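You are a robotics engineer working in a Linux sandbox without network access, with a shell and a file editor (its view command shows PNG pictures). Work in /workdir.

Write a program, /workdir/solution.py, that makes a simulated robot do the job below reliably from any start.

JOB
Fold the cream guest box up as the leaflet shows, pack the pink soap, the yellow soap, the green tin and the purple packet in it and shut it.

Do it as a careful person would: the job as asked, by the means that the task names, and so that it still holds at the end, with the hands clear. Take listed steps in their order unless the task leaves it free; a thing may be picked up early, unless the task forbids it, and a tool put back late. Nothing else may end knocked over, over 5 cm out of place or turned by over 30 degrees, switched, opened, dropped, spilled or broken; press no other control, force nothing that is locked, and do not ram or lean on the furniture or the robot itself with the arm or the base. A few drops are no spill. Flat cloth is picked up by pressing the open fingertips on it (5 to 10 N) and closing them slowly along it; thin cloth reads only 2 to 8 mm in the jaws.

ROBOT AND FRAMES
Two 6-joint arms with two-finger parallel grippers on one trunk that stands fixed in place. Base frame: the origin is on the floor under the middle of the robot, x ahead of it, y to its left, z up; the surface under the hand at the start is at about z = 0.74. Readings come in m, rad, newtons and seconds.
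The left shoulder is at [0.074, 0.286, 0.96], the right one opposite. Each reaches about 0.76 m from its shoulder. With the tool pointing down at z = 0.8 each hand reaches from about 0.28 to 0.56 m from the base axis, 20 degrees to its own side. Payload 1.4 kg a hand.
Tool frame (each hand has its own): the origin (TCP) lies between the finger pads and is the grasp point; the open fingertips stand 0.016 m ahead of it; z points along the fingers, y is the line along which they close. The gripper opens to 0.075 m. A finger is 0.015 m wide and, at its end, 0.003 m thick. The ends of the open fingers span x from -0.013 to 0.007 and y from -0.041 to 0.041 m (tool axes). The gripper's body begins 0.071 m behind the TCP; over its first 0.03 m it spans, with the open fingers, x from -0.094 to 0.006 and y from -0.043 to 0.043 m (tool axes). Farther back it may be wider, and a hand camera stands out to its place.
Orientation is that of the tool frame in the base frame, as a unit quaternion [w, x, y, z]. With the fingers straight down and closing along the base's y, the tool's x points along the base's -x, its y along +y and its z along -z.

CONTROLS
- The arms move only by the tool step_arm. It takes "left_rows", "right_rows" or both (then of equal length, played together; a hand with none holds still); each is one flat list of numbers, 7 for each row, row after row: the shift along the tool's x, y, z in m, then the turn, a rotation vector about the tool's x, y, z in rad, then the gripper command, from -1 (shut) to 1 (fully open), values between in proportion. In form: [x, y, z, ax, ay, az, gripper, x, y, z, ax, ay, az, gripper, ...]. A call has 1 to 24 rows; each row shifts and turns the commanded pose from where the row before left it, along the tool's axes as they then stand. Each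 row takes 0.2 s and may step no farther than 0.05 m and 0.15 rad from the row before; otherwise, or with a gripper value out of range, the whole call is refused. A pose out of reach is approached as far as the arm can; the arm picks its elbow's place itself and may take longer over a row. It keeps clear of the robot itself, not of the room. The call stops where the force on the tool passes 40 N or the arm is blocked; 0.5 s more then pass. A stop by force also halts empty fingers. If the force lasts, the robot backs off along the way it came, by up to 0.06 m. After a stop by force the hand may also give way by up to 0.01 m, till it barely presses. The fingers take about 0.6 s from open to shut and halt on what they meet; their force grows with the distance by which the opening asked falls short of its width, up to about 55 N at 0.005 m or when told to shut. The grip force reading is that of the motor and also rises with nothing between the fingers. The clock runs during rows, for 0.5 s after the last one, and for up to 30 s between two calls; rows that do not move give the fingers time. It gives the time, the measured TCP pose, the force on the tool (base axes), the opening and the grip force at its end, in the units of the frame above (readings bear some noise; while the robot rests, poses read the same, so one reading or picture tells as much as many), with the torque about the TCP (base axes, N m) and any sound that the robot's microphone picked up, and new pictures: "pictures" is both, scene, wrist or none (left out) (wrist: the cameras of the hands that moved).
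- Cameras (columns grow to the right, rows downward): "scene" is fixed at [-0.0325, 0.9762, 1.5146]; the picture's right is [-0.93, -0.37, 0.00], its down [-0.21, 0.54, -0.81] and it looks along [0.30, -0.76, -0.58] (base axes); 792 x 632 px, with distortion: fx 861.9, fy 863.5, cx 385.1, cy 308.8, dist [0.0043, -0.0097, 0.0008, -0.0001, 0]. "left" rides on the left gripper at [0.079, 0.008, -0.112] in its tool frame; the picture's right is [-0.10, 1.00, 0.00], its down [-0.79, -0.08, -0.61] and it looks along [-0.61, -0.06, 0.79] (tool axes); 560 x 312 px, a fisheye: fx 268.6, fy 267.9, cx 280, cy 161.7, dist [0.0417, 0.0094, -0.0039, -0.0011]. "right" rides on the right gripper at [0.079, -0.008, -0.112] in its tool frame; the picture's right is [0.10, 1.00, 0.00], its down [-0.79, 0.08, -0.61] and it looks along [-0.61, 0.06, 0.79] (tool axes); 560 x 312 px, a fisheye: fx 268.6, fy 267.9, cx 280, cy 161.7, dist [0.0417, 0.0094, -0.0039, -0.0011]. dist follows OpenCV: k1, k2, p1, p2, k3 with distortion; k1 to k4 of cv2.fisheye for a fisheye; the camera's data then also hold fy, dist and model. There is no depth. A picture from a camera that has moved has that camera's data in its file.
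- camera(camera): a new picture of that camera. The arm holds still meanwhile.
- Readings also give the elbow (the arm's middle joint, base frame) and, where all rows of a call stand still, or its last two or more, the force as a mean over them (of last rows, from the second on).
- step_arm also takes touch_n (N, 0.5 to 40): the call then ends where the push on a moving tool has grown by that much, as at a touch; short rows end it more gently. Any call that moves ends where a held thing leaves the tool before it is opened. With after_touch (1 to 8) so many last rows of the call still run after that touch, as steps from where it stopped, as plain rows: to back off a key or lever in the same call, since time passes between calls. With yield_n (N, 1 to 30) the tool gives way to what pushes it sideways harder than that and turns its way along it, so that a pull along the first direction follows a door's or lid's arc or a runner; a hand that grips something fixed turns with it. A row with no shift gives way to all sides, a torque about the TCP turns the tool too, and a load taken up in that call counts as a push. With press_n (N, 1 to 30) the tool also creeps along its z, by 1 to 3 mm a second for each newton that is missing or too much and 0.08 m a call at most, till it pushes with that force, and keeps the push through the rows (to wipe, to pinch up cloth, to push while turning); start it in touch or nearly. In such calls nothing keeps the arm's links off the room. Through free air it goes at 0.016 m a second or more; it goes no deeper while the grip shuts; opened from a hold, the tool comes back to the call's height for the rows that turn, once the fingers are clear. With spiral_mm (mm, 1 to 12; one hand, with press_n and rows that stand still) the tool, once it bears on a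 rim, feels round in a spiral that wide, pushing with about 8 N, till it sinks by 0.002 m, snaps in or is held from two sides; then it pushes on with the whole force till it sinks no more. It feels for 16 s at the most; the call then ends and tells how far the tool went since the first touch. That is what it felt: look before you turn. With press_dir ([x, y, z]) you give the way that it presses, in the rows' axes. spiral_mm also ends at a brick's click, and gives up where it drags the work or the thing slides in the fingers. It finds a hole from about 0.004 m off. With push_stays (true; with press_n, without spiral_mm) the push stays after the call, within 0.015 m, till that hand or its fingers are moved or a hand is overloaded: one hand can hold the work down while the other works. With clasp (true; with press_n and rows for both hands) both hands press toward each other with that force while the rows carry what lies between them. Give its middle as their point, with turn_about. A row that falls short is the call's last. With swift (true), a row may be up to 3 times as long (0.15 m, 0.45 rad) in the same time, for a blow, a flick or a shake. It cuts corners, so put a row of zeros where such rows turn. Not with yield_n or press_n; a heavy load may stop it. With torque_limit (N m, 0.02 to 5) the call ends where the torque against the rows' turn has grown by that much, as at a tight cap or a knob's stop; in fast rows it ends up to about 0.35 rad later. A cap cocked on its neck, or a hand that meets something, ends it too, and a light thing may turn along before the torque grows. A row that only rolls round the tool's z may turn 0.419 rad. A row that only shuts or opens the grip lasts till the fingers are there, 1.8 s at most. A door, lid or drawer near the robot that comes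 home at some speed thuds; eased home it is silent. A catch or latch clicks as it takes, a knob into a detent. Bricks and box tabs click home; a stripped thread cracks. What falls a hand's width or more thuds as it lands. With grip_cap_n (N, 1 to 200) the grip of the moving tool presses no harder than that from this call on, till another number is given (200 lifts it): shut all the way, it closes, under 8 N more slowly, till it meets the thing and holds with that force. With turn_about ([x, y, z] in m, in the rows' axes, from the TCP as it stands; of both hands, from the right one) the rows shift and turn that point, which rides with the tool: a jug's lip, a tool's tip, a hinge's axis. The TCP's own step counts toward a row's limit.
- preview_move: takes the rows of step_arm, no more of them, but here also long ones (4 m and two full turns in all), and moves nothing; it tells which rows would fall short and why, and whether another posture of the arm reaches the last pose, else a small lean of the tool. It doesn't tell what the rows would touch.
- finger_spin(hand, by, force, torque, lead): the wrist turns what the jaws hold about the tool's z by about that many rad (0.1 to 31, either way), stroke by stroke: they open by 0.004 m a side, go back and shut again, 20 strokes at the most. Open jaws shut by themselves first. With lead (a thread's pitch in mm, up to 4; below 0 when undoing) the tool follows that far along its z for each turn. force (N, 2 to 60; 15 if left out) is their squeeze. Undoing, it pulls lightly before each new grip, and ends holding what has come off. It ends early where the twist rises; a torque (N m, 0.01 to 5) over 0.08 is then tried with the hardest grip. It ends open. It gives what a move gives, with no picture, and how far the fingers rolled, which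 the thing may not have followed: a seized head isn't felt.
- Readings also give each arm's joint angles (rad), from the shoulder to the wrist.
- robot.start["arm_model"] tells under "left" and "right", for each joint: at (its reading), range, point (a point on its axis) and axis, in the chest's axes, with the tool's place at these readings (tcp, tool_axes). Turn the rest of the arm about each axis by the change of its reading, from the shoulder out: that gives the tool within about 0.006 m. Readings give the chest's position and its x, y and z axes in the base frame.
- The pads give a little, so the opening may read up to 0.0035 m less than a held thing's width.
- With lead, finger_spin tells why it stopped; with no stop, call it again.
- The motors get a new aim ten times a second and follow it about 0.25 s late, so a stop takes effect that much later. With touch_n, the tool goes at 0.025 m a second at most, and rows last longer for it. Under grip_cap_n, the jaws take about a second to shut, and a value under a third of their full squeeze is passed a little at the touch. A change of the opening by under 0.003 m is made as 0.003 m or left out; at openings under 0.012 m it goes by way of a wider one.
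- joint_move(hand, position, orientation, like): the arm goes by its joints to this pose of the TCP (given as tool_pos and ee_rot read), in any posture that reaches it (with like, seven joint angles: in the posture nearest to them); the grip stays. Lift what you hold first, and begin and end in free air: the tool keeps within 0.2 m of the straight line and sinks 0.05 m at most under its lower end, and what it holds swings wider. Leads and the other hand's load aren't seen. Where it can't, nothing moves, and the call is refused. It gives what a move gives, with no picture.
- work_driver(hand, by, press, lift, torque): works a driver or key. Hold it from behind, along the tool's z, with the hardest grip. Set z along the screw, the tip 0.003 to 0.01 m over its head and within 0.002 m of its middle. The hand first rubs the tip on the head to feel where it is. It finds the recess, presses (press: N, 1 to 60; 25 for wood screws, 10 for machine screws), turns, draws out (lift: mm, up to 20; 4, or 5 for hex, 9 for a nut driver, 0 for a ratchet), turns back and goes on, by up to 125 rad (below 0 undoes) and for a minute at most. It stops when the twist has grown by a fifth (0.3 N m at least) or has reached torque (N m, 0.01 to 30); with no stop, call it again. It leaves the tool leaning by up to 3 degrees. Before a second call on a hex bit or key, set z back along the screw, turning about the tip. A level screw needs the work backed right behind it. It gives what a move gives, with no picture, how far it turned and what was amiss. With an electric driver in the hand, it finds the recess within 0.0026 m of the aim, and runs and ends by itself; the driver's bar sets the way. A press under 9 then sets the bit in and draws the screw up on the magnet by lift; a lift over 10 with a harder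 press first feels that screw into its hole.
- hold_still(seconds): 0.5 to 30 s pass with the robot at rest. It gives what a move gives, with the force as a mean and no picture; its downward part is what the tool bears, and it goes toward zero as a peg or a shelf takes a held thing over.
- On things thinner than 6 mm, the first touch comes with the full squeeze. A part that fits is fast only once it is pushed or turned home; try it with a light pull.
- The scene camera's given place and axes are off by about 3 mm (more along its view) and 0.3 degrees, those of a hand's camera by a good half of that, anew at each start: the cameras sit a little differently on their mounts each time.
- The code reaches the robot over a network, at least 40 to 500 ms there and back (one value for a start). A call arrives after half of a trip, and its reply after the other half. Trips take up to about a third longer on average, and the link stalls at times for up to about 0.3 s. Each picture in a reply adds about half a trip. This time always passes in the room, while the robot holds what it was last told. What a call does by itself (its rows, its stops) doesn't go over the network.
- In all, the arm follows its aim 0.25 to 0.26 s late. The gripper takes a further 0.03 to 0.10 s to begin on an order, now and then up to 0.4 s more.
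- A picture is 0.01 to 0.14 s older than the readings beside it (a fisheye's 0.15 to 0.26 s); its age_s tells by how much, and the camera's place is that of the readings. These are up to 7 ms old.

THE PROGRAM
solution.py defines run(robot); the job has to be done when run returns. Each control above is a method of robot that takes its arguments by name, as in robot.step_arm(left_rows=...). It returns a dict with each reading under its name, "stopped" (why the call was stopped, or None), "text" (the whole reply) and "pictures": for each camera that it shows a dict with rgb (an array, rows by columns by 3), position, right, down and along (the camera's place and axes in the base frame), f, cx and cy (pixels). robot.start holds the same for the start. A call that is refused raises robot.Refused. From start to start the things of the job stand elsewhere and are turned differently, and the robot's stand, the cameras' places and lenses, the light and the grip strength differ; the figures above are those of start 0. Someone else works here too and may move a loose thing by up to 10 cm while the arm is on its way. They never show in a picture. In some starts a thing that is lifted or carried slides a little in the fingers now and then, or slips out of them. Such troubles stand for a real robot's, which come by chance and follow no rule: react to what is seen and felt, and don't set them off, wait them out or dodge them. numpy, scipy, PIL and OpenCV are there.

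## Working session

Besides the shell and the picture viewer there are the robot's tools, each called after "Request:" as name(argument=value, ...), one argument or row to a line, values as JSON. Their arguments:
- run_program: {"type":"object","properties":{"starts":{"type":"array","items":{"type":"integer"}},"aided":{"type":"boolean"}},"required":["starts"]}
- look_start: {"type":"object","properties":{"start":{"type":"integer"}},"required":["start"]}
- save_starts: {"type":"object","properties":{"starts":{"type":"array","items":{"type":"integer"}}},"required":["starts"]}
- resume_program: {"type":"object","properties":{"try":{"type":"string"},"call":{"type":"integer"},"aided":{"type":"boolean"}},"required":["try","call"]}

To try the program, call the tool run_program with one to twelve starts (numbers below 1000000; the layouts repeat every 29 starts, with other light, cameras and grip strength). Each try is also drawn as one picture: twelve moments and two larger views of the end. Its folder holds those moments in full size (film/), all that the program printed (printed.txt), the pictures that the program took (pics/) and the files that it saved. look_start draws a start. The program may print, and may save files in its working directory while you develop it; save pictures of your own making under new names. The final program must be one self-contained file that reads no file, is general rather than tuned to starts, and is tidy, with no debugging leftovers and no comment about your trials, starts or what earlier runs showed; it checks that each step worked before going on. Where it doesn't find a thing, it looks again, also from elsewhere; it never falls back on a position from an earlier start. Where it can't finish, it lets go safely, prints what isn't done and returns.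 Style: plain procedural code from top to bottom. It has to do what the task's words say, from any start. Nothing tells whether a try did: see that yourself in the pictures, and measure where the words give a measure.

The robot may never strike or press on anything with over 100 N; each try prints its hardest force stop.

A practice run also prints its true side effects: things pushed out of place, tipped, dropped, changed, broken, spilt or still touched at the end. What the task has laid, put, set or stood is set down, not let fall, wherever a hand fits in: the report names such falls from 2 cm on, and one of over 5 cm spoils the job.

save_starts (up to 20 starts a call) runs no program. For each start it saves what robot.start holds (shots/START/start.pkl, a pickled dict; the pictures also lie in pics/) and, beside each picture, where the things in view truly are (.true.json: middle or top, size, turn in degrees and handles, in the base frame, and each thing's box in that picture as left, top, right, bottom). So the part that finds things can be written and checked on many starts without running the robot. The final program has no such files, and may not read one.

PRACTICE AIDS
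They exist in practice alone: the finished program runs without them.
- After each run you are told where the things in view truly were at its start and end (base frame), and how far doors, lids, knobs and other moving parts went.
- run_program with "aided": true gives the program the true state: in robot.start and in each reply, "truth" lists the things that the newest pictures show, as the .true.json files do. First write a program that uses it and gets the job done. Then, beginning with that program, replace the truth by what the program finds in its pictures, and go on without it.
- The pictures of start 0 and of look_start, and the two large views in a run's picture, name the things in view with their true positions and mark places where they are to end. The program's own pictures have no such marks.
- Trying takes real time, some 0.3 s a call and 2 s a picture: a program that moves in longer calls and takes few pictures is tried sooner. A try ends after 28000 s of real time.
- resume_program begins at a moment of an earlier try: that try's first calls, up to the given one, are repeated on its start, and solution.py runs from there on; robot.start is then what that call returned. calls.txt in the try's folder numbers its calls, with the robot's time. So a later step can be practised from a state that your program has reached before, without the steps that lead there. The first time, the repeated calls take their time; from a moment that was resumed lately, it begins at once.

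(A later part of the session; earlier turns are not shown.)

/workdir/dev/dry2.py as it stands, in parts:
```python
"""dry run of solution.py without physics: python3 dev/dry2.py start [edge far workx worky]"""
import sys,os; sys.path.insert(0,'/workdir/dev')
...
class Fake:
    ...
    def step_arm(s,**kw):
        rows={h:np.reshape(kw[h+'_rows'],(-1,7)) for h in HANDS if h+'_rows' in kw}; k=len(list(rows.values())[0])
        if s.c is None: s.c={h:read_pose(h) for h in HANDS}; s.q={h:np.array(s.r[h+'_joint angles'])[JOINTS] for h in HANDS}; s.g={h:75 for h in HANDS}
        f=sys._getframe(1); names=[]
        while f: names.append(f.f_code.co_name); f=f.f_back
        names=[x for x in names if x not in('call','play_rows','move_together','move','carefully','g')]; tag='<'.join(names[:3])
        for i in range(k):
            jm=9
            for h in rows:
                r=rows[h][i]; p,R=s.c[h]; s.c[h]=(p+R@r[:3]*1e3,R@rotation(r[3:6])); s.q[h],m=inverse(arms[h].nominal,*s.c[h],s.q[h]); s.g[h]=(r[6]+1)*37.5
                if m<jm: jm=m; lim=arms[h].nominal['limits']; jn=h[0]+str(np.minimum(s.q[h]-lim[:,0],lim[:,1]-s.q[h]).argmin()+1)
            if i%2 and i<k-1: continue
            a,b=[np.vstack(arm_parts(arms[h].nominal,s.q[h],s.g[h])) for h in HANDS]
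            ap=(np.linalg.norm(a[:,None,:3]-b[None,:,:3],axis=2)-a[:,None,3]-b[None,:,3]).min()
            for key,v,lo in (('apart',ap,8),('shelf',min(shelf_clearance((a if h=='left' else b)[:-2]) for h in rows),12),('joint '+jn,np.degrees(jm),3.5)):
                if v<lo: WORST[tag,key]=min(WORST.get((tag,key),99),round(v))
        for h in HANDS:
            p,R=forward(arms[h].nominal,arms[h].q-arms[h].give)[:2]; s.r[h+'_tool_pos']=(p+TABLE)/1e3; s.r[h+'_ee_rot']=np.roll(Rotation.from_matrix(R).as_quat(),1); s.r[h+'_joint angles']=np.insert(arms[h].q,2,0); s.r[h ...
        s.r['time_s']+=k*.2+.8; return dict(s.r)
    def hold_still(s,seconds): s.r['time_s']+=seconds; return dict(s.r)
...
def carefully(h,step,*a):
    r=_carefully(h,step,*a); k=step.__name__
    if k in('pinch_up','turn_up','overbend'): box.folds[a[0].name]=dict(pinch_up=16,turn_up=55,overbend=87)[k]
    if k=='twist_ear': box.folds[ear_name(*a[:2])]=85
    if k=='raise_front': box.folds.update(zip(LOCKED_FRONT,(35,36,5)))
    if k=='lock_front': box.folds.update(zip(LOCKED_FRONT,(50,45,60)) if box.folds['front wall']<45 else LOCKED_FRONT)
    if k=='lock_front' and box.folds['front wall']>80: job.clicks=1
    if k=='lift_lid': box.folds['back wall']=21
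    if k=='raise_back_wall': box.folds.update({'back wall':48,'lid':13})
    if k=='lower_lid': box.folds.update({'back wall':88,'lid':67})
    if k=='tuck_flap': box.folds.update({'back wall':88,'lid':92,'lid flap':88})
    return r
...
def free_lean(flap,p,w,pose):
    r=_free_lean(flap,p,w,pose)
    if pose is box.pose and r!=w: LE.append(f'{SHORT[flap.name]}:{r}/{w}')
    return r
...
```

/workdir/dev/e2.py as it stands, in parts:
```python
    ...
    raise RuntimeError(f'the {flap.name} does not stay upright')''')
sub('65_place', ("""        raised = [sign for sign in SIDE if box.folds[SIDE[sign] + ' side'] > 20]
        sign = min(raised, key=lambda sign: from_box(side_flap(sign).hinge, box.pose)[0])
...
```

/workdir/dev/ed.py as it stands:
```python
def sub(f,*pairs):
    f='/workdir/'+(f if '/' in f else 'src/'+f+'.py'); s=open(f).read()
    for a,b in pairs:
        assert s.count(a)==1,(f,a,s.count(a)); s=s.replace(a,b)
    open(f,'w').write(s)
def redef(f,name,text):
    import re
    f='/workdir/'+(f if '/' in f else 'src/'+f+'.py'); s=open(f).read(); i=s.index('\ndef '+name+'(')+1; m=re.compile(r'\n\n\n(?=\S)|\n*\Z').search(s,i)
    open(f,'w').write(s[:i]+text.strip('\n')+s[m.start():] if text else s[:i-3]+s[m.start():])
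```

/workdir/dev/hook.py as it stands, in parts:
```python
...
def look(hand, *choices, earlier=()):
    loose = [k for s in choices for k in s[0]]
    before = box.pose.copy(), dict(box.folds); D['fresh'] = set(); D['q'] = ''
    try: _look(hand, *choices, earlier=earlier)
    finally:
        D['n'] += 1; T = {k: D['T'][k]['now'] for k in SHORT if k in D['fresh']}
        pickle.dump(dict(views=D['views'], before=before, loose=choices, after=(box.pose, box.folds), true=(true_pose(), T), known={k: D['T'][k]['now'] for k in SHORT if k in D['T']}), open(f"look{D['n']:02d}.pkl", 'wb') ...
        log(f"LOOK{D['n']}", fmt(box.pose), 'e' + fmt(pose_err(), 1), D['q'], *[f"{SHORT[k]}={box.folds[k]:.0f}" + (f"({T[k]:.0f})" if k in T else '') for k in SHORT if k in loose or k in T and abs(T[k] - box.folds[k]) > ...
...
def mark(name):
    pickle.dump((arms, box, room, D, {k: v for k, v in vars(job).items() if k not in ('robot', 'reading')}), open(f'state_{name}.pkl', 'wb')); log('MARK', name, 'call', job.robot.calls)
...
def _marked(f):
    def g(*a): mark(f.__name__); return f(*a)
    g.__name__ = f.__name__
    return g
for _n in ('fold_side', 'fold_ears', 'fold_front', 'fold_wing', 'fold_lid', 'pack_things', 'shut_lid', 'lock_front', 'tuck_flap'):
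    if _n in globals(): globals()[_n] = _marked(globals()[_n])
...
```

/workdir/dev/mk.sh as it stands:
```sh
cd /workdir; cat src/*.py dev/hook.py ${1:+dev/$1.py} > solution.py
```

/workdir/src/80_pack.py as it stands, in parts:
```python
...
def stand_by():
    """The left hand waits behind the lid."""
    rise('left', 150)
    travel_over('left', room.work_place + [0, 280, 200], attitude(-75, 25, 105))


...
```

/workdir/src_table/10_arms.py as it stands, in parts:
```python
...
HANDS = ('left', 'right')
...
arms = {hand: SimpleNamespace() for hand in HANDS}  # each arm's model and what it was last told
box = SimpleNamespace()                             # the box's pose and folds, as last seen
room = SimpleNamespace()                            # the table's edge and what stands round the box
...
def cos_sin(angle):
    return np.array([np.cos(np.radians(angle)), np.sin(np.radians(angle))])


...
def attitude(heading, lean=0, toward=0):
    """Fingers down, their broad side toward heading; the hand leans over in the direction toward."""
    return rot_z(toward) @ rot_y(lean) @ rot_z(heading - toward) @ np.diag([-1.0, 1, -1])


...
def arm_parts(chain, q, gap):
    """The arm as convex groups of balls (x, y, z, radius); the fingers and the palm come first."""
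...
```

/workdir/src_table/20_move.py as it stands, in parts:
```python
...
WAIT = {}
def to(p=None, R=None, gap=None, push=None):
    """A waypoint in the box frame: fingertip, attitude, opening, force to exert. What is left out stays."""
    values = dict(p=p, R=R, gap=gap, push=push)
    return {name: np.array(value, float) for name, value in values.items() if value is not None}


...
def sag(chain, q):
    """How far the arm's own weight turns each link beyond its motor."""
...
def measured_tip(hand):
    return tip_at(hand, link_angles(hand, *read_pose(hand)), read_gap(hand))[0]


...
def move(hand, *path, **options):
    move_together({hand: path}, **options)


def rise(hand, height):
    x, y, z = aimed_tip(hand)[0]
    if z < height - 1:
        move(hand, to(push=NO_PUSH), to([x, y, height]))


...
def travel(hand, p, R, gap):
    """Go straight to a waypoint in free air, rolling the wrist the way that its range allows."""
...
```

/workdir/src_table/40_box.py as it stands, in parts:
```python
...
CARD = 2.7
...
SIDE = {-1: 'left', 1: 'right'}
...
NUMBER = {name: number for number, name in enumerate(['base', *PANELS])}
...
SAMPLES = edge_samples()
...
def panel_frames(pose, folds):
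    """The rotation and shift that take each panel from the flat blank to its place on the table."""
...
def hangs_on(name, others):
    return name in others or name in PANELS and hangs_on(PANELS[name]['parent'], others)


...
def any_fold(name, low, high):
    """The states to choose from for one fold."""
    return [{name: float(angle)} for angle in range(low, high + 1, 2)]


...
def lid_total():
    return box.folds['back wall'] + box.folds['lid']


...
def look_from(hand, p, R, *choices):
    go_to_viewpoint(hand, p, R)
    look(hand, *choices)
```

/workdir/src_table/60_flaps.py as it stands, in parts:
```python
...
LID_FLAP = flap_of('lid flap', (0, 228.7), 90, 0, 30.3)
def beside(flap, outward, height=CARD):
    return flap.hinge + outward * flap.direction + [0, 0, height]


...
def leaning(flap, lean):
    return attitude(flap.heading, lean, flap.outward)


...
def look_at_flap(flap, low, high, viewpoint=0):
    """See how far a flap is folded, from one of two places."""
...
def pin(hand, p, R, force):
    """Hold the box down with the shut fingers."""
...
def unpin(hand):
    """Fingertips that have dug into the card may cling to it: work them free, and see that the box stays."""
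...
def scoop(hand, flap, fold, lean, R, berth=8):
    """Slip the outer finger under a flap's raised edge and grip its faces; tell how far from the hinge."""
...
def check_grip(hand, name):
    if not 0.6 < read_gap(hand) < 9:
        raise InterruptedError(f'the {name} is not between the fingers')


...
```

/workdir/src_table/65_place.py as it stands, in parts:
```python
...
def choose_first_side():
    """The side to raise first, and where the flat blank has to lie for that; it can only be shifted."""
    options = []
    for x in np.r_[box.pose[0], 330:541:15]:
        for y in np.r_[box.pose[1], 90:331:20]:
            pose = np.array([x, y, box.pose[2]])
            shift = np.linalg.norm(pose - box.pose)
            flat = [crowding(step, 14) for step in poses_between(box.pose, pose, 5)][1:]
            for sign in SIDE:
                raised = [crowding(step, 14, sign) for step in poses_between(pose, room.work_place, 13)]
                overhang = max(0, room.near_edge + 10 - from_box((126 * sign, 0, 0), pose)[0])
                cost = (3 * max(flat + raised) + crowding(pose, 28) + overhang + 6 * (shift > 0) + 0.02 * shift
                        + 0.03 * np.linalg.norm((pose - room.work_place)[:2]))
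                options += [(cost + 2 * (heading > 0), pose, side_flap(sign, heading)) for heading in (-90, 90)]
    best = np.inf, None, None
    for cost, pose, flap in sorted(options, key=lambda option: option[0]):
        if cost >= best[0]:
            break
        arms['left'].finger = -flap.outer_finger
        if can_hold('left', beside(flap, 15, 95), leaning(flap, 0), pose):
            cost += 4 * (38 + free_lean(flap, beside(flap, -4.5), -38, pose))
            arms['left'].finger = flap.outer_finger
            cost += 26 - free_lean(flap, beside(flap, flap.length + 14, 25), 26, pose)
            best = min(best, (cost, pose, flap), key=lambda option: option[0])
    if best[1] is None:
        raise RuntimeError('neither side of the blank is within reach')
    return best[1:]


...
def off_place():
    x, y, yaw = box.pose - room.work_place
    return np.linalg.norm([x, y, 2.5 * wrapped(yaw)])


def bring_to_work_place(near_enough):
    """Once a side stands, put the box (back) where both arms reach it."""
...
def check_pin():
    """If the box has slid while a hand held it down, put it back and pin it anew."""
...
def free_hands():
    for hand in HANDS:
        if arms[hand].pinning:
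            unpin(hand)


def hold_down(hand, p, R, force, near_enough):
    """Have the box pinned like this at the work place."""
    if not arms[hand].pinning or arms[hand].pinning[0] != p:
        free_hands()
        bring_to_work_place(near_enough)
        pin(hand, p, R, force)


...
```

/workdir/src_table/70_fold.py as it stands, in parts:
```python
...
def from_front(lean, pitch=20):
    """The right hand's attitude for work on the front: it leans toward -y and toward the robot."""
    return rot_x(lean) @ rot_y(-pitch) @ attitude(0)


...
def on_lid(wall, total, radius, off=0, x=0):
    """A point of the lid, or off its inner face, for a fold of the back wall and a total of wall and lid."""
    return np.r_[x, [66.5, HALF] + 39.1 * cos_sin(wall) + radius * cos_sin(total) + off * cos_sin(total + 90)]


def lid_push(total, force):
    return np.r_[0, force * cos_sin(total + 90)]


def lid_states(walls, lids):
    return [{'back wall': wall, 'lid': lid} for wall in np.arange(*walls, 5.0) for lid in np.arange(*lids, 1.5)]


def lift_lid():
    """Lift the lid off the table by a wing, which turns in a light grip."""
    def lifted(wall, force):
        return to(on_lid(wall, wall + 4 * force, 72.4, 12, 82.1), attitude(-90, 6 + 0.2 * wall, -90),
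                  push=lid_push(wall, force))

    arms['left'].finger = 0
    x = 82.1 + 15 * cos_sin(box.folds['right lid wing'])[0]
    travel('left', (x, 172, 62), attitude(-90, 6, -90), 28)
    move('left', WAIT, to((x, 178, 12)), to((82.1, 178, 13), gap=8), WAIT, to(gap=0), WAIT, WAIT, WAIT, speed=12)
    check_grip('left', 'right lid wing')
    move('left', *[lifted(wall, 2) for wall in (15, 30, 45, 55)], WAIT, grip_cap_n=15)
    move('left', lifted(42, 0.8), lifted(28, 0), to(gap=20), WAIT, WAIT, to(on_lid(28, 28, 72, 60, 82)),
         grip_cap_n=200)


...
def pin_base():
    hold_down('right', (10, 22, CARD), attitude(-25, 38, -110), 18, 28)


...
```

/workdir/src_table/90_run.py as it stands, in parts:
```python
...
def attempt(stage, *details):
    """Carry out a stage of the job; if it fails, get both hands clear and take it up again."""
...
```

```bash
cd /workdir && cat > dev/ej.py <<'EOF'
exec(open('/workdir/dev/ed.py').read())
s = open('/workdir/src/70_fold.py').read()
i = s.index('def lift_lid():')
s = s[:i] + '''def pin_base(yaw=0):
    """Have the right hand hold the base down, with the box turned by yaw."""
    if room.work_place[2] != yaw:
        free_hands()
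        room.work_place = room.work_place + (yaw - room.work_place[2]) * np.array([0.4, 0, 1])
    hold_down('right', (10, 5, CARD), attitude(-25 - yaw, 38, -110 - yaw), 18, 28)


def look_at_lid(x, *choices):
    look_from('left', (x, 80, 165), attitude(0), lid_states((30, 66), (-4, 24)), *choices)


def holding_lid_flap(wall, total, fold, radius, x=0, pitch=0):
    """The left fingertips on the lid flap, coming from its free edge."""
    return to(on_lid(wall, total, 123.1, x=x) + np.r_[0, radius * cos_sin(total + fold)],
              from_front(total + fold - 90, pitch))


def raise_back_wall(berth):
    """Draw the lid up by its flap till the back wall stands, and let the crease set."""
    def drawn(wall, lid, lean, force):
        return {**holding_lid_flap(wall, wall + lid, 90 - lean - wall - lid, radius),
                **to(push=lid_push(wall - 25, force))}

    arms['left'].finger = LID_FLAP.outer_finger
    most = free_lean(LID_FLAP, beside(LID_FLAP, LID_FLAP.length + 14, 25), 36, box.pose)
    radius = scoop('left', LID_FLAP, box.folds['lid flap'], most, leaning(LID_FLAP, most), berth)
    move('left', *[drawn(90 * s, 8, most * (1 - s), 2) for s in np.linspace(0, 1, 10)[1:]], WAIT,
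         drawn(90, 20, -5, 2), WAIT, speed=15)
    check_grip('left', 'lid flap')
    hold_still(8)
    move('left', *[drawn(wall, 9, min(most, 81 - wall), 0) for wall in (80, 68, 56, 46)], to(gap=20), WAIT, WAIT,
         to(on_lid(46, 55, 175)), speed=15)


def fold_back_wall():
    pin_base()
    for tries in range(8):
        if lid_total() > 45:
            return
        look_at_flap(LID_FLAP, 0, 50, tries)
        check_pin()
        if box.folds['lid flap'] < 12:
            carefully('left', pinch_up, LID_FLAP)
        else:
            carefully('left', raise_back_wall, (9, 9, 12, 17)[tries % 4])
            rise('left', 185)
            look('left', lid_states((0, 70), (-4, 32)), any_fold('lid flap', -20, 50))
    raise RuntimeError('the back wall did not come up')


def twist_wing(sign, flip, top, seconds):
    """Grip a wing by its upper end and swing it inward about its hinge."""
    def held(fold, back=0):
        along = np.r_[0, cos_sin(total)]
        across = cos_sin(fold) @ [[sign, 0, 0], np.r_[0, cos_sin(total + 90)]]
        x, z = flip * cos_sin(-28) @ [across, along], -cos_sin(62) @ [across, along]
        return to(on_lid(wall, total, 88, x=82.1 * sign) + 16 * across - back * z, np.c_[x, np.cross(z, x), z])

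    arms['left'].finger = 0
    name = SIDE[sign] + ' lid wing'
    wall, total, start = box.folds['back wall'], lid_total(), box.folds[name]
    travel('left', **held(start, 55), gap=36)
    move('left', held(start, 30), WAIT, held(start), WAIT, to(gap=8), WAIT, to(gap=0), WAIT, WAIT, WAIT, speed=12)
    check_grip('left', name)
    move('left', *[held(fold) for fold in np.linspace(start, top, 13)[1:]], WAIT)
    hold_still(seconds)
    move('left', *[held(fold) for fold in np.linspace(top, 0.6 * top, 6)[1:]], to(gap=22), WAIT, WAIT,
         held(0.6 * top, 55))


def fold_wing(sign):
    """The wrist swings the right wing in one go if the box is turned; the left one takes two grips."""
    name = SIDE[sign] + ' lid wing'
    pin_base(45 * (sign > 0))
    for tries in range(6):
        look_at_lid(82 * sign + 18, any_fold(name, -10, 110))
        if box.folds[name] > 84:
            return
        check_pin()
        if sign < 0 and box.folds[name] < 55:
            carefully('left', twist_wing, sign, 1, 124, 8)
        else:
            carefully('left', twist_wing, sign, -1, 158, 16)
    raise RuntimeError(f'the {name} does not stay in')


def bend_lid_flap():
    """Grip the flap of the raised lid and roll it inward; the lid leans back to make room for the hand."""
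    def held(fold, radius=12):
        share = max(0, fold - 40) / 60
        return holding_lid_flap(wall + share * (38 - wall), total + share * (46 - total), fold, radius, 35, 15)

    arms['left'].finger = 0
    wall, total, start = box.folds['back wall'], lid_total(), box.folds['lid flap']
    rise('left', 190)
    travel('left', **held(start, 62), gap=36)
    move('left', held(start, 40), WAIT, held(start), WAIT, to(gap=8), WAIT, to(gap=0), WAIT, WAIT, WAIT, speed=12)
    check_grip('left', 'lid flap')
    move('left', *[held(fold) for fold in np.linspace(start, 98, 9)[1:]], WAIT)
    hold_still(10)
    move('left', held(85), held(70), held(55), to(gap=26), WAIT, WAIT, held(55, 62))


def fold_lid_flap():
    pin_base()
    for _ in range(4):
        look_at_lid(0, any_fold('lid flap', -20, 80))
        if box.folds['lid flap'] > 38:
            return
        check_pin()
        carefully('left', bend_lid_flap)
    raise RuntimeError('the lid flap does not stay in')
'''
open('/workdir/src/70_fold.py', 'w').write(s)
sub('90_run', ('''    for sign in SIDE:
        attempt(fold_wing, sign)
    attempt(fold_lid)
''', '''    attempt(fold_back_wall)
    for sign in SIDE:
        attempt(fold_wing, sign)
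    attempt(fold_lid_flap)
'''))
sub('dev/hook.py', ("'fold_wing', 'fold_lid',", "'fold_wing', 'fold_lid', 'fold_back_wall', 'fold_lid_flap',"),
    ("def g(*a): mark(f.__name__); return f(*a)", "def g(*a): mark(f.__name__ + ('R' if a == (1,) and f.__name__ == 'fold_wing' else '')); return f(*a)"))
sub('dev/dry2.py', ("    if k=='raise_back_wall': box.folds.update({'back wall':48,'lid':13})\n",
    "    if k=='raise_back_wall': box.folds.update({'back wall':46,'lid':9,'lid flap':5})\n    if k=='twist_wing': box.folds[SIDE[a[0]]+' lid wing']=.55*a[2]\n    if k=='bend_lid_flap': box.folds['lid flap']=55\n"),
    ("            for key,v,lo in (('apart',ap,8),",
     """            cl=99
            if lid_total()>40 and lid_total()<70 and names[0] in('travel','rise','travel_over','grip_upright'):
                tu,sh=panel_frames(box.pose,box.folds); m=np.array([hangs_on(n,['lid']) for n in NUMBER])[SAMPLES.panel]; P=(np.einsum('nij,nj->ni',tu[SAMPLES.panel],SAMPLES.point)+sh[SAMPLES.panel])[m]
                ab=np.vstack([arm_parts(arms[h].chain,s.q[h]+sag(arms[h].nominal,s.q[h]),s.g[h])[k] for h in rows for k in range(9)]); cl=(np.linalg.norm(ab[:,None,:3]-P,axis=2)-ab[:,None,3]).min()
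            for key,v,lo in (('apart',ap,25),('lid',cl,20),"""))
EOF
python3 dev/ej.py; grep -n "def travel_over" -A28 src/50_cal.py; grep -n "def stand_by" -A8 src/80_pack.py; sh dev/mk.sh; export OMP_NUM_THREADS=1 OPENBLAS_NUM_THREADS=1; python3 dev/dry2.py 1003; python3 dev/dry2.py 1003 200 620 400 195;  python3 dev/dry2.py 1003 200 620 350 145
```

```text
15:def travel_over(hand, p, R, gap=75):
16-    """Travel to a waypoint that is given in the robot's frame."""
17-    arms[hand].finger = 0
18-    rise(hand, min(p[2], 75))
19-    travel(hand, into_box(p, box.pose), rot_z(-box.pose[2]) @ R, gap)
20-
21-
22-def step_aside(hand):
23-    travel_over(hand, ASIDE[hand], attitude(0))
24-
25-
26-def match_blank(view):
27-    """Pair points on the flat blank's rim with pixels, though the camera's pose is some degrees off."""
28-    points, tangents, _ = edges_in_sight(view, box.pose, box.folds)
29-    wide = widened(view, 5)
30-    shifts = np.array([(u, v) for u in range(-48, 49, 3) for v in range(-48, 49, 3)])
31-    best, best_reward = view, -np.inf
32-    for roll in np.radians(np.arange(-8, 9, 2)):
33-        pixels, _, layer, _ = edge_pixels(turned(view, [0, 0, roll]), points[::2], tangents[::2])
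34-        index = pixel_index(view, pixels + shifts[:, None])
35-        reward = (wide['reward'][(layer, *index)] * ~view['hidden'][index]).sum(1)
36-        if reward.max() > best_reward:
37-            u, v = shifts[reward.argmax()] / view['focal']
38-            best, best_reward = turned(turned(view, [0, 0, roll]), [v, -u, 0]), reward.max()
39-
40-    def moved(x):
41-        return dict(turned(best, x[3:]), p=best['p'] + x[:3])
42-
43-    def misfit(x):
290:def stand_by():
291-    """The left hand waits behind the lid."""
292-    rise('left', 150)
293-    travel_over('left', room.work_place + [0, 280, 200], attitude(-75, 25, 105))
294-
295-
296-def draw_box_nearer(folding_place):
297-    """The right hand, which still pins the base, pulls the box to where it reaches all of the inside."""
298-    x, y, _ = folding_place
cal 4 4
39 PLAN 329,206,-15 -> 329,206,-15 right side -90 work 370,145,0
1085 PRINT the box is folded, packed and shut
cal 10 10 looks 46 RS:20.25/36 RS:8.75/10 LS:11.25/36 LS:9.375/10
   travel<go_to_viewpoint<look_from lid 12
   travel<twist_wing<fold_wing lid 18
   travel<pin<hold_down apart -55
   pin<hold_down<pin_base apart -50
   travel<go_to_viewpoint<look_from apart -21
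   travel<travel_over<stand_by lid 14
   together<tuck_flap<tuck_flap apart 15
cal 4 4
39 PLAN 329,206,-15 -> 420,190,-15 left side -90 work 400,195,0
57 PLAN 420,190,-15 -> 420,190,-15 left side -90 work 400,195,0
1100 PRINT the box is folded, packed and shut
cal 8 9 looks 47 LS:31.5/36 RS:6.75/36 RS:6.25/10
   rise<fold_back_wall<attempt lid 19
   travel<go_to_viewpoint<look_from lid 12
   travel<twist_wing<fold_wing lid 18
   travel<pin<hold_down apart -63
   pin<hold_down<pin_base apart -48
   travel<go_to_viewpoint<look_from apart 0
   travel<travel_over<stand_by lid 13
   together<tuck_flap<tuck_flap apart 13
cal 4 4
39 PLAN 329,206,-15 -> 329,206,-15 right side -90 work 350,145,0
1084 PRINT the box is folded, packed and shut
cal 10 10 looks 46 RS:20.25/36 LS:0/36 LS:0/10
   travel<go_to_viewpoint<look_from lid 11
   travel<twist_wing<fold_wing lid 17
   travel<pin<hold_down apart -52
   pin<hold_down<pin_base apart -49
   travel<go_to_viewpoint<look_from apart -24
   travel<travel_over<stand_by lid 15
   together<tuck_flap<tuck_flap apart 15
```

```bash
cd /workdir && cat > dev/ek.py <<'EOF'
exec(open('/workdir/dev/ed.py').read())
redef('70_fold', 'pin_base', '''
def pin_base(yaw=0):
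    """Have the right hand hold the base down, with the box turned by yaw."""
    if room.work_place[2] != yaw or not arms['right'].pinning or has_slid('right'):
        free_hands()
        room.work_place = room.work_place + (yaw - room.work_place[2]) * np.array([0.4, 0, 1])
        bring_to_work_place(25)
        rise('left', 190)
        stand_by()
        pin('right', (10, 5, CARD), attitude(-25 - yaw, 38, -110 - yaw), 18)
''')
redef('70_fold', 'look_at_lid', '''
def look_at_lid(x, *choices):
    look_from('left', (x, 105, 195), attitude(0, 20, 90), lid_states((30, 66), (-4, 24)), *choices)
''')
redef('65_place', 'check_pin', '''
def has_slid(hand):
    return off_place() > 50 or np.linalg.norm((measured_tip(hand) - arms[hand].pinning[0])[:2]) > 18


def check_pin():
    """If the box has slid while a hand held it down, put it back and pin it anew."""
    for hand in HANDS:
        details = arms[hand].pinning
        if details and has_slid(hand):
            unpin(hand)
            bring_to_work_place(25)
            pin(hand, *details)
''')
sub('70_fold', ("held(55, 62))", "held(55, 76))"),
 ("""        look_at_flap(LID_FLAP, 0, 50, tries)
        check_pin()""", """        look_at_flap(LID_FLAP, 0, 50, tries)
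        pin_base()"""),
 ("""            return
        check_pin()
        if sign < 0 and""", """            return
        pin_base(45 * (sign > 0))
        if sign < 0 and"""),
 ("""        check_pin()
        carefully('left', bend_lid_flap)""", """        pin_base()
        carefully('left', bend_lid_flap)"""))
EOF
python3 dev/ek.py; sh dev/mk.sh; export OMP_NUM_THREADS=1 OPENBLAS_NUM_THREADS=1; python3 dev/dry2.py 1003; python3 dev/dry2.py 1003 200 620 400 195;  python3 dev/dry2.py 1003 200 620 350 145; grep -n ASIDE src/50_cal.py | head -2
```

```text
cal 4 4
39 PLAN 329,206,-15 -> 329,206,-15 right side -90 work 370,145,0
1101 PRINT the box is folded, packed and shut
cal 10 10 looks 46 RS:20.25/36 RS:8.75/10 LS:11.25/36 LS:9.375/10
   together<tuck_flap<tuck_flap apart 15
cal 4 4
39 PLAN 329,206,-15 -> 420,190,-15 left side -90 work 400,195,0
57 PLAN 420,190,-15 -> 420,190,-15 left side -90 work 400,195,0
1117 PRINT the box is folded, packed and shut
cal 8 9 looks 47 LS:31.5/36 RS:6.75/36 RS:6.25/10
   rise<fold_back_wall<attempt lid 19
   travel<go_to_viewpoint<look_from lid 20
   together<tuck_flap<tuck_flap apart 13
cal 4 4
39 PLAN 329,206,-15 -> 329,206,-15 right side -90 work 350,145,0
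1100 PRINT the box is folded, packed and shut
cal 10 10 looks 46 RS:20.25/36 LS:0/36 LS:0/10
   together<tuck_flap<tuck_flap apart 15
6:ASIDE = {'left': (290, 430, 180), 'right': (300, -260, 180)}
23:    travel_over(hand, ASIDE[hand], attitude(0))
```

Request:
run_program(
  starts=[187,189,190,191],
  aided=true,
)

```text
start 187: the program ran to its end; ended at 1760 s after 1065 calls; force stops 2, the hardest at 40 N; side effects: none; picture: runs/080_start187/film.png
truly, at the start (base frame, m): cream guest box middle [0.391, 0.182, 0.741], turned -30.0 degrees; pink soap middle [0.397, -0.226, 0.756], turned 19.0 degrees; cream guest box inside top [0.391, 0.184, 0.743], turned -30.0 degrees; yellow soap middle [0.476, -0.199, 0.756], turned 19.0 degrees; green tin middle [0.372, -0.154, 0.755], turned 19.0 degrees; purple packet middle [0.451, -0.127, 0.756], turned 19.0 degrees; cherry wood tray middle [0.424, -0.177, 0.746], turned 19.0 degrees; cream guest box left front ear middle [0.255, 0.16, 0.741], turned to -0.0 degrees (shut 90.0, open 0.0); cream guest box inner wall middle [0.324, 0.069, 0.741], turned to 0.0 degrees (shut 90.0, open 0.0); cream guest box wall top middle [0.335, 0.088, 0.741], turned to -0.0 degrees (shut 90.0, open 0.0); cream guest box front wall middle [0.347, 0.108, 0.741], turned to -0.0 degrees (shut 90.0, open 0.0); cream guest box left side middle [0.299, 0.236, 0.741], turned to 0.0 degrees (shut 90.0, open 0.0); cream guest box right front ear middle [0.438, 0.053, 0.741], turned to -0.0 degrees (shut 90.0, open 0.0); cream guest box left back ear middle [0.342, 0.31, 0.741], turned to 0.0 degrees (shut 90.0, open 0.0); cream guest box right side middle [0.482, 0.129, 0.741], turned to 0.0 degrees (shut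 90.0, open 0.0); cream guest box back wall middle [0.434, 0.257, 0.741], turned to -0.0 degrees (shut 90.0, open 0.0)
truly, at the end (base frame, m): cream guest box middle [0.378, 0.156, 0.742], turned -1.0 degrees; pink soap middle [0.397, -0.226, 0.756], turned 19.0 degrees; cream guest box inside top [0.378, 0.158, 0.743], turned -1.0 degrees; yellow soap middle [0.476, -0.199, 0.756], turned 19.0 degrees; green tin middle [0.372, -0.154, 0.755], turned 19.0 degrees; purple packet middle [0.451, -0.127, 0.756], turned 19.0 degrees; cream guest box lid flap middle [0.38, 0.4, 0.742], turned to 0.0 degrees (shut 90.0, open 0.0); cream guest box left lid wing middle [0.283, 0.327, 0.742], turned to 0.0 degrees (shut 90.0, open 0.0); cream guest box lid middle [0.38, 0.323, 0.742], turned to -0.2 degrees (shut 90.0, open 0.0); cherry wood tray middle [0.424, -0.177, 0.746], turned 19.0 degrees; cream guest box left back ear middle [0.313, 0.221, 0.763], turned to 86.2 degrees (shut 90.0, open 0.0); cream guest box back wall middle [0.379, 0.242, 0.742], turned to 0.2 degrees (shut 90.0, open 0.0); cream guest box right lid wing middle [0.476, 0.325, 0.742], turned to 0.4 degrees (shut 90.0, open 0.0); cream guest box right back ear middle [0.444, 0.22, 0.762], turned to 86.6 degrees (shut 90.0, open 0.0); cream guest box left side middle [0.29, 0.157, 0.761], turned to 85.3 degrees (shut 90.0, open 0.0); cream guest box right side middle [0.466, 0.155, 0.761], turned to 87.2 degrees (shut 90.0, open 0.0)
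truly, parts that move: cream guest box left front ear turns from 90 (shut) to 0 (open) degrees: -0 at the start, -13.4 to 146.9 on the way, 87.5 at the end; cream guest box inner wall turns from 90 (shut) to 0 (open) degrees: 0 at the start, -1 to 131.4 on the way, 70.9 at the end; cream guest box wall top turns from 90 (shut) to 0 (open) degrees: -0 at the start, -1.8 to 97.5 on the way, 28.6 at the end; cream guest box front wall turns from 90 (shut) to 0 (open) degrees: -0 at the start, -2.3 to 90.7 on the way, 48.1 at the end; cream guest box left side turns from 90 (shut) to 0 (open) degrees: 0 at the start, 0 to 142.5 on the way, 85.3 at the end; cream guest box right front ear turns from 90 (shut) to 0 (open) degrees: -0 at the start, -22.1 to 146.7 on the way, 87.3 at the end; cream guest box left back ear turns from 90 (shut) to 0 (open) degrees: 0 at the start, -13.7 to 146.6 on the way, 86.2 at the end; cream guest box right side turns from 90 (shut) to 0 (open) degrees: 0 at the start, 0 to 145.8 on the way, 87.2 at the end

start 189: the program ran to its end; ended at 1559 s after 785 calls; force stops 0; side effects: none; picture: runs/080_start189/film.png
truly, at the start (base frame, m): cream guest box middle [0.442, 0.07, 0.741], turned 33.0 degrees; pink soap middle [0.506, -0.255, 0.756], turned 87.0 degrees; cream guest box inside top [0.441, 0.071, 0.743], turned 33.0 degrees; yellow soap middle [0.51, -0.171, 0.756], turned 87.0 degrees; green tin middle [0.43, -0.251, 0.755], turned 87.0 degrees; purple packet middle [0.434, -0.167, 0.756], turned 87.0 degrees; cherry wood tray middle [0.47, -0.211, 0.746], turned 87.0 degrees; cream guest box left back ear middle [0.307, 0.085, 0.741], turned to 0.0 degrees (shut 90.0, open 0.0); cream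 guest box left side middle [0.352, 0.012, 0.741], turned to 0.0 degrees (shut 90.0, open 0.0); cream guest box left lid wing middle [0.269, 0.161, 0.741], turned to 0.0 degrees (shut 90.0, open 0.0); cream guest box left front ear middle [0.399, -0.061, 0.741], turned to -0.0 degrees (shut 90.0, open 0.0); cream guest box back wall middle [0.395, 0.142, 0.741], turned to -0.0 degrees (shut 90.0, open 0.0); cream guest box lid middle [0.352, 0.211, 0.741], turned to 0.0 degrees (shut 90.0, open 0.0); cream guest box front wall middle [0.488, -0.003, 0.741], turned to -0.0 degrees (shut 90.0, open 0.0); cream guest box wall top middle [0.5, -0.023, 0.741], turned to -0.0 degrees (shut 90.0, open 0.0); cream guest box inner wall middle [0.513, -0.041, 0.741], turned to 0.0 degrees (shut 90.0, open 0.0)
truly, at the end (base frame, m): cream guest box middle [0.372, 0.089, 0.741], turned -8.0 degrees; cream guest box inside top [0.372, 0.09, 0.743], turned -8.0 degrees; cherry wood tray middle [0.47, -0.211, 0.746], turned 87.0 degrees; cream guest box wall top middle [0.363, 0.026, 0.78], turned to 95.0 degrees (shut 90.0, open 0.0); cream guest box left back ear middle [0.317, 0.161, 0.761], turned to 89.3 degrees (shut 90.0, open 0.0); cream guest box front wall middle [0.363, 0.022, 0.761], turned to 89.3 degrees (shut 90.0, open 0.0); cream guest box left front ear middle [0.301, 0.035, 0.761], turned to 89.5 degrees (shut 90.0, open 0.0); cream guest box inner wall middle [0.364, 0.029, 0.761], turned to 84.0 degrees (shut 90.0, open 0.0); cream guest box back wall middle [0.382, 0.156, 0.761], turned to 87.0 degrees (shut 90.0, open 0.0); cream guest box left lid wing middle [0.292, 0.105, 0.763], turned to 91.6 degrees (shut 90.0, open 0.0); cream guest box left side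 middle [0.286, 0.101, 0.761], turned to 89.7 degrees (shut 90.0, open 0.0); cream guest box lid middle [0.373, 0.096, 0.777], turned to 96.1 degrees (shut 90.0, open 0.0); cream guest box right side middle [0.458, 0.076, 0.761], turned to 89.7 degrees (shut 90.0, open 0.0)
truly, parts that move: cream guest box left back ear turns from 90 (shut) to 0 (open) degrees: 0 at the start, -18.2 to 147 on the way, 89.3 at the end; cream guest box left side turns from 90 (shut) to 0 (open) degrees: 0 at the start, 0 to 144.1 on the way, 89.7 at the end; cream guest box left lid wing turns from 90 (shut) to 0 (open) degrees: 0 at the start, -0.5 to 154.4 on the way, 91.6 at the end; cream guest box left front ear turns from 90 (shut) to 0 (open) degrees: -0 at the start, -17.8 to 146.8 on the way, 89.5 at the end; cream guest box back wall turns from 90 (shut) to 0 (open) degrees: -0 at the start, -1 to 90.7 on the way, 87 at the end; cream guest box lid turns from 90 (shut) to 0 (open) degrees: 0 at the start, -0.1 to 96.1 on the way, 96.1 at the end; cream guest box front wall turns from 90 (shut) to 0 (open) degrees: -0 at the start, -1.3 to 90.6 on the way, 89.3 at the end; cream guest box wall top turns from 90 (shut) to 0 (open) degrees: -0 at the start, -0.2 to 98 on the way, 95 at the end

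start 190: the program ran to its end; ended at 1329 s after 762 calls; force stops 0; side effects: none; picture: runs/080_start190/film.png
truly, at the start (base frame, m): cream guest box middle [0.517, 0.135, 0.741], turned -22.0 degrees; pink soap middle [0.378, -0.156, 0.756], turned -46.0 degrees; cream guest box inside top [0.518, 0.137, 0.743], turned -22.0 degrees; yellow soap middle [0.437, -0.216, 0.756], turned -46.0 degrees; green tin middle [0.432, -0.102, 0.755], turned -46.0 degrees; purple packet middle [0.491, -0.162, 0.756], turned -46.0 degrees; muddy handkerchief middle [0.147, -0.582, 0.761], its own corners [[0.267, -0.502, 0.761], [0.074, -0.462, 0.761], [0.033, -0.657, 0.761], [0.226, -0.697, 0.761]], 100% lying open; damp guest towel middle [0.502, -0.622, 0.775], its own corners [[0.593, -0.591, 0.763], [0.494, -0.536, 0.763], [0.344, -0.714, 0.763], [0.599, -0.728, 0.764]], 49% lying open; cream guest box left front ear middle [0.386, 0.094, 0.741], turned to -0.0 degrees (shut 90.0, open 0.0); cream guest box left side middle [0.419, 0.175, 0.741], turned to 0.0 degrees (shut 90.0, open 0.0); cream guest box inner wall middle [0.468, 0.013, 0.741], turned to 0.0 degrees (shut 90.0, open 0.0); cream guest box wall top middle [0.477, 0.034, 0.741], turned to -0.0 degrees (shut 90.0, open 0.0); cream guest box front wall middle [0.485, 0.055, 0.741], turned to -0.0 degrees (shut 90.0, open 0.0); cream guest box left back ear middle [0.451, 0.254, 0.741], turned to 0.0 degrees (shut 90.0, open 0.0); cherry wood tray middle [0.435, -0.159, 0.746], turned -46.0 degrees; cream guest box back wall middle [0.55, 0.215, 0.741], turned to -0.0 degrees (shut 90.0, open 0.0)
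truly, at the end (base frame, m): cream guest box middle [0.387, 0.086, 0.741], turned -6.0 degrees; cream guest box inside top [0.387, 0.087, 0.743], turned -6.0 degrees; cherry wood tray middle [0.435, -0.159, 0.746], turned -46.0 degrees; cream guest box left back ear middle [0.33, 0.156, 0.761], turned to 89.3 degrees (shut 90.0, open 0.0); cream guest box wall top middle [0.38, 0.022, 0.78], turned to 94.9 degrees (shut 90.0, open 0.0); cream guest box left front ear middle [0.318, 0.029, 0.761], turned to 89.5 degrees (shut 90.0, open 0.0); cream guest box front wall middle [0.38, 0.019, 0.761], turned to 89.3 degrees (shut 90.0, open 0.0); cream guest box inner wall middle [0.38, 0.026, 0.761], turned to 84.0 degrees (shut 90.0, open 0.0); cream guest box back wall middle [0.394, 0.153, 0.761], turned to 87.0 degrees (shut 90.0, open 0.0); cream guest box left lid wing middle [0.306, 0.1, 0.763], turned to 91.3 degrees (shut 90.0, open 0.0); cream guest box left side middle [0.301, 0.095, 0.761], turned to 90.0 degrees (shut 90.0, open 0.0); cream guest box lid middle [0.388, 0.093, 0.777], turned to 96.1 degrees (shut 90.0, open 0.0); muddy handkerchief middle [0.147, -0.582, 0.761], its own corners [[0.267, -0.502, 0.761], [0.074, -0.462, 0.761], [0.033, -0.657, 0.761], [0.226, -0.697, 0.761]], 100% lying open; cream guest box right side middle [0.473, 0.076, 0.761], turned to 89.7 degrees (shut 90.0, open 0.0); damp guest towel middle [0.502, -0.622, 0.775], its own corners [[0.593, -0.591, 0.763], [0.494, -0.536, 0.763], [0.344, -0.714, 0.763], [0.599, -0.728, 0.764]], 49% lying open
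truly, parts that move: cream guest box left front ear turns from 90 (shut) to 0 (open) degrees: -0 at the start, -17.4 to 147 on the way, 89.5 at the end; cream guest box left side turns from 90 (shut) to 0 (open) degrees: 0 at the start, 0 to 143.9 on the way, 90 at the end; cream guest box inner wall turns from 90 (shut) to 0 (open) degrees: 0 at the start, -0.1 to 107.6 on the way, 84 at the end; cream guest box wall top turns from 90 (shut) to 0 (open) degrees: -0 at the start, -0.1 to 98 on the way, 94.9 at the end; cream guest box front wall turns from 90 (shut) to 0 (open) degrees: -0 at the start, -1.3 to 90.3 on the way, 89.3 at the end; cream guest box left back ear turns from 90 (shut) to 0 (open) degrees: 0 at the start, -17.8 to 146.1 on the way, 89.3 at the end; cream guest box back wall turns from 90 (shut) to 0 (open) degrees: -0 at the start, -0.2 to 90.7 on the way, 87 at the end; cream guest box left lid wing turns from 90 (shut) to 0 (open) degrees: 0 at the start, 0 to 154.2 on the way, 91.3 at the end

start 191: the program ran to its end; ended at 1388 s after 691 calls; force stops 0; side effects: none; picture: runs/080_start191/film.png
truly, at the start (base frame, m): cream guest box middle [0.329, 0.206, 0.741], turned -15.0 degrees; pink soap middle [0.459, -0.147, 0.756], turned 139.0 degrees; cream guest box inside top [0.33, 0.208, 0.743], turned -15.0 degrees; yellow soap middle [0.395, -0.092, 0.756], turned 139.0 degrees; green tin middle [0.409, -0.204, 0.755], turned 139.0 degrees; purple packet middle [0.345, -0.15, 0.756], turned 139.0 degrees; cherry wood tray middle [0.402, -0.148, 0.746], turned 139.0 degrees; cream guest box front wall middle [0.308, 0.123, 0.741], turned to -0.0 degrees (shut 90.0, open 0.0); cream guest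 box wall top middle [0.302, 0.101, 0.741], turned to -0.0 degrees (shut 90.0, open 0.0); cream guest box inner wall middle [0.296, 0.079, 0.741], turned to 0.0 degrees (shut 90.0, open 0.0); cream guest box left front ear middle [0.205, 0.148, 0.741], turned to -0.0 degrees (shut 90.0, open 0.0); cream guest box right front ear middle [0.41, 0.095, 0.741], turned to -0.0 degrees (shut 90.0, open 0.0); cream guest box left side middle [0.227, 0.233, 0.741], turned to 0.0 degrees (shut 90.0, open 0.0); cream guest box right side middle [0.432, 0.18, 0.741], turned to 0.0 degrees (shut 90.0, open 0.0); cream guest box back wall middle [0.351, 0.29, 0.741], turned to -0.0 degrees (shut 90.0, open 0.0); cream guest box left back ear middle [0.248, 0.316, 0.741], turned to 0.0 degrees (shut 90.0, open 0.0)
truly, at the end (base frame, m): cream guest box middle [0.36, 0.084, 0.741], turned -9.0 degrees; cream guest box inside top [0.361, 0.086, 0.743], turned -9.0 degrees; cherry wood tray middle [0.402, -0.148, 0.746], turned 139.0 degrees; cream guest box left back ear middle [0.306, 0.157, 0.761], turned to 89.3 degrees (shut 90.0, open 0.0); cream guest box wall top middle [0.351, 0.022, 0.78], turned to 95.0 degrees (shut 90.0, open 0.0); cream guest box front wall middle [0.35, 0.018, 0.761], turned to 89.3 degrees (shut 90.0, open 0.0); cream guest box back wall middle [0.37, 0.151, 0.761], turned to 87.0 degrees (shut 90.0, open 0.0); cream guest box inner wall middle [0.351, 0.025, 0.761], turned to 84.0 degrees (shut 90.0, open 0.0); cream guest box left front ear middle [0.289, 0.031, 0.761], turned to 89.5 degrees (shut 90.0, open 0.0); guest box leaflet middle [0.609, 0.284, 0.873], turned -98.0 degrees; cream guest box left lid wing middle [0.281, 0.102, 0.763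], turned to 92.3 degrees (shut 90.0, open 0.0); cream guest box left side middle [0.275, 0.097, 0.761], turned to 89.9 degrees (shut 90.0, open 0.0); cream guest box lid middle [0.361, 0.091, 0.777], turned to 96.1 degrees (shut 90.0, open 0.0); damp guest towel middle [0.352, -0.622, 0.775], its own corners [[0.443, -0.591, 0.763], [0.344, -0.536, 0.763], [0.194, -0.714, 0.763], [0.449, -0.728, 0.764]], 49% lying open; cream guest box right side middle [0.446, 0.072, 0.761], turned to 89.7 degrees (shut 90.0, open 0.0)
truly, parts that move: cream guest box front wall turns from 90 (shut) to 0 (open) degrees: -0 at the start, -1.3 to 89.8 on the way, 89.3 at the end; cream guest box wall top turns from 90 (shut) to 0 (open) degrees: -0 at the start, -0.1 to 98.5 on the way, 95 at the end; cream guest box inner wall turns from 90 (shut) to 0 (open) degrees: 0 at the start, -4.6 to 107.6 on the way, 84 at the end; cream guest box left front ear turns from 90 (shut) to 0 (open) degrees: -0 at the start, -19.6 to 146.7 on the way, 89.5 at the end; cream guest box right front ear turns from 90 (shut) to 0 (open) degrees: -0 at the start, -26.2 to 146.8 on the way, 89.5 at the end; cream guest box left side turns from 90 (shut) to 0 (open) degrees: 0 at the start, 0 to 144.8 on the way, 89.9 at the end; cream guest box right side turns from 90 (shut) to 0 (open) degrees: 0 at the start, 0 to 147.2 on the way, 89.7 at the end; cream guest box back wall turns from 90 (shut) to 0 (open) degrees: -0 at the start, -1 to 90.7 on the way, 87 at the end
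```

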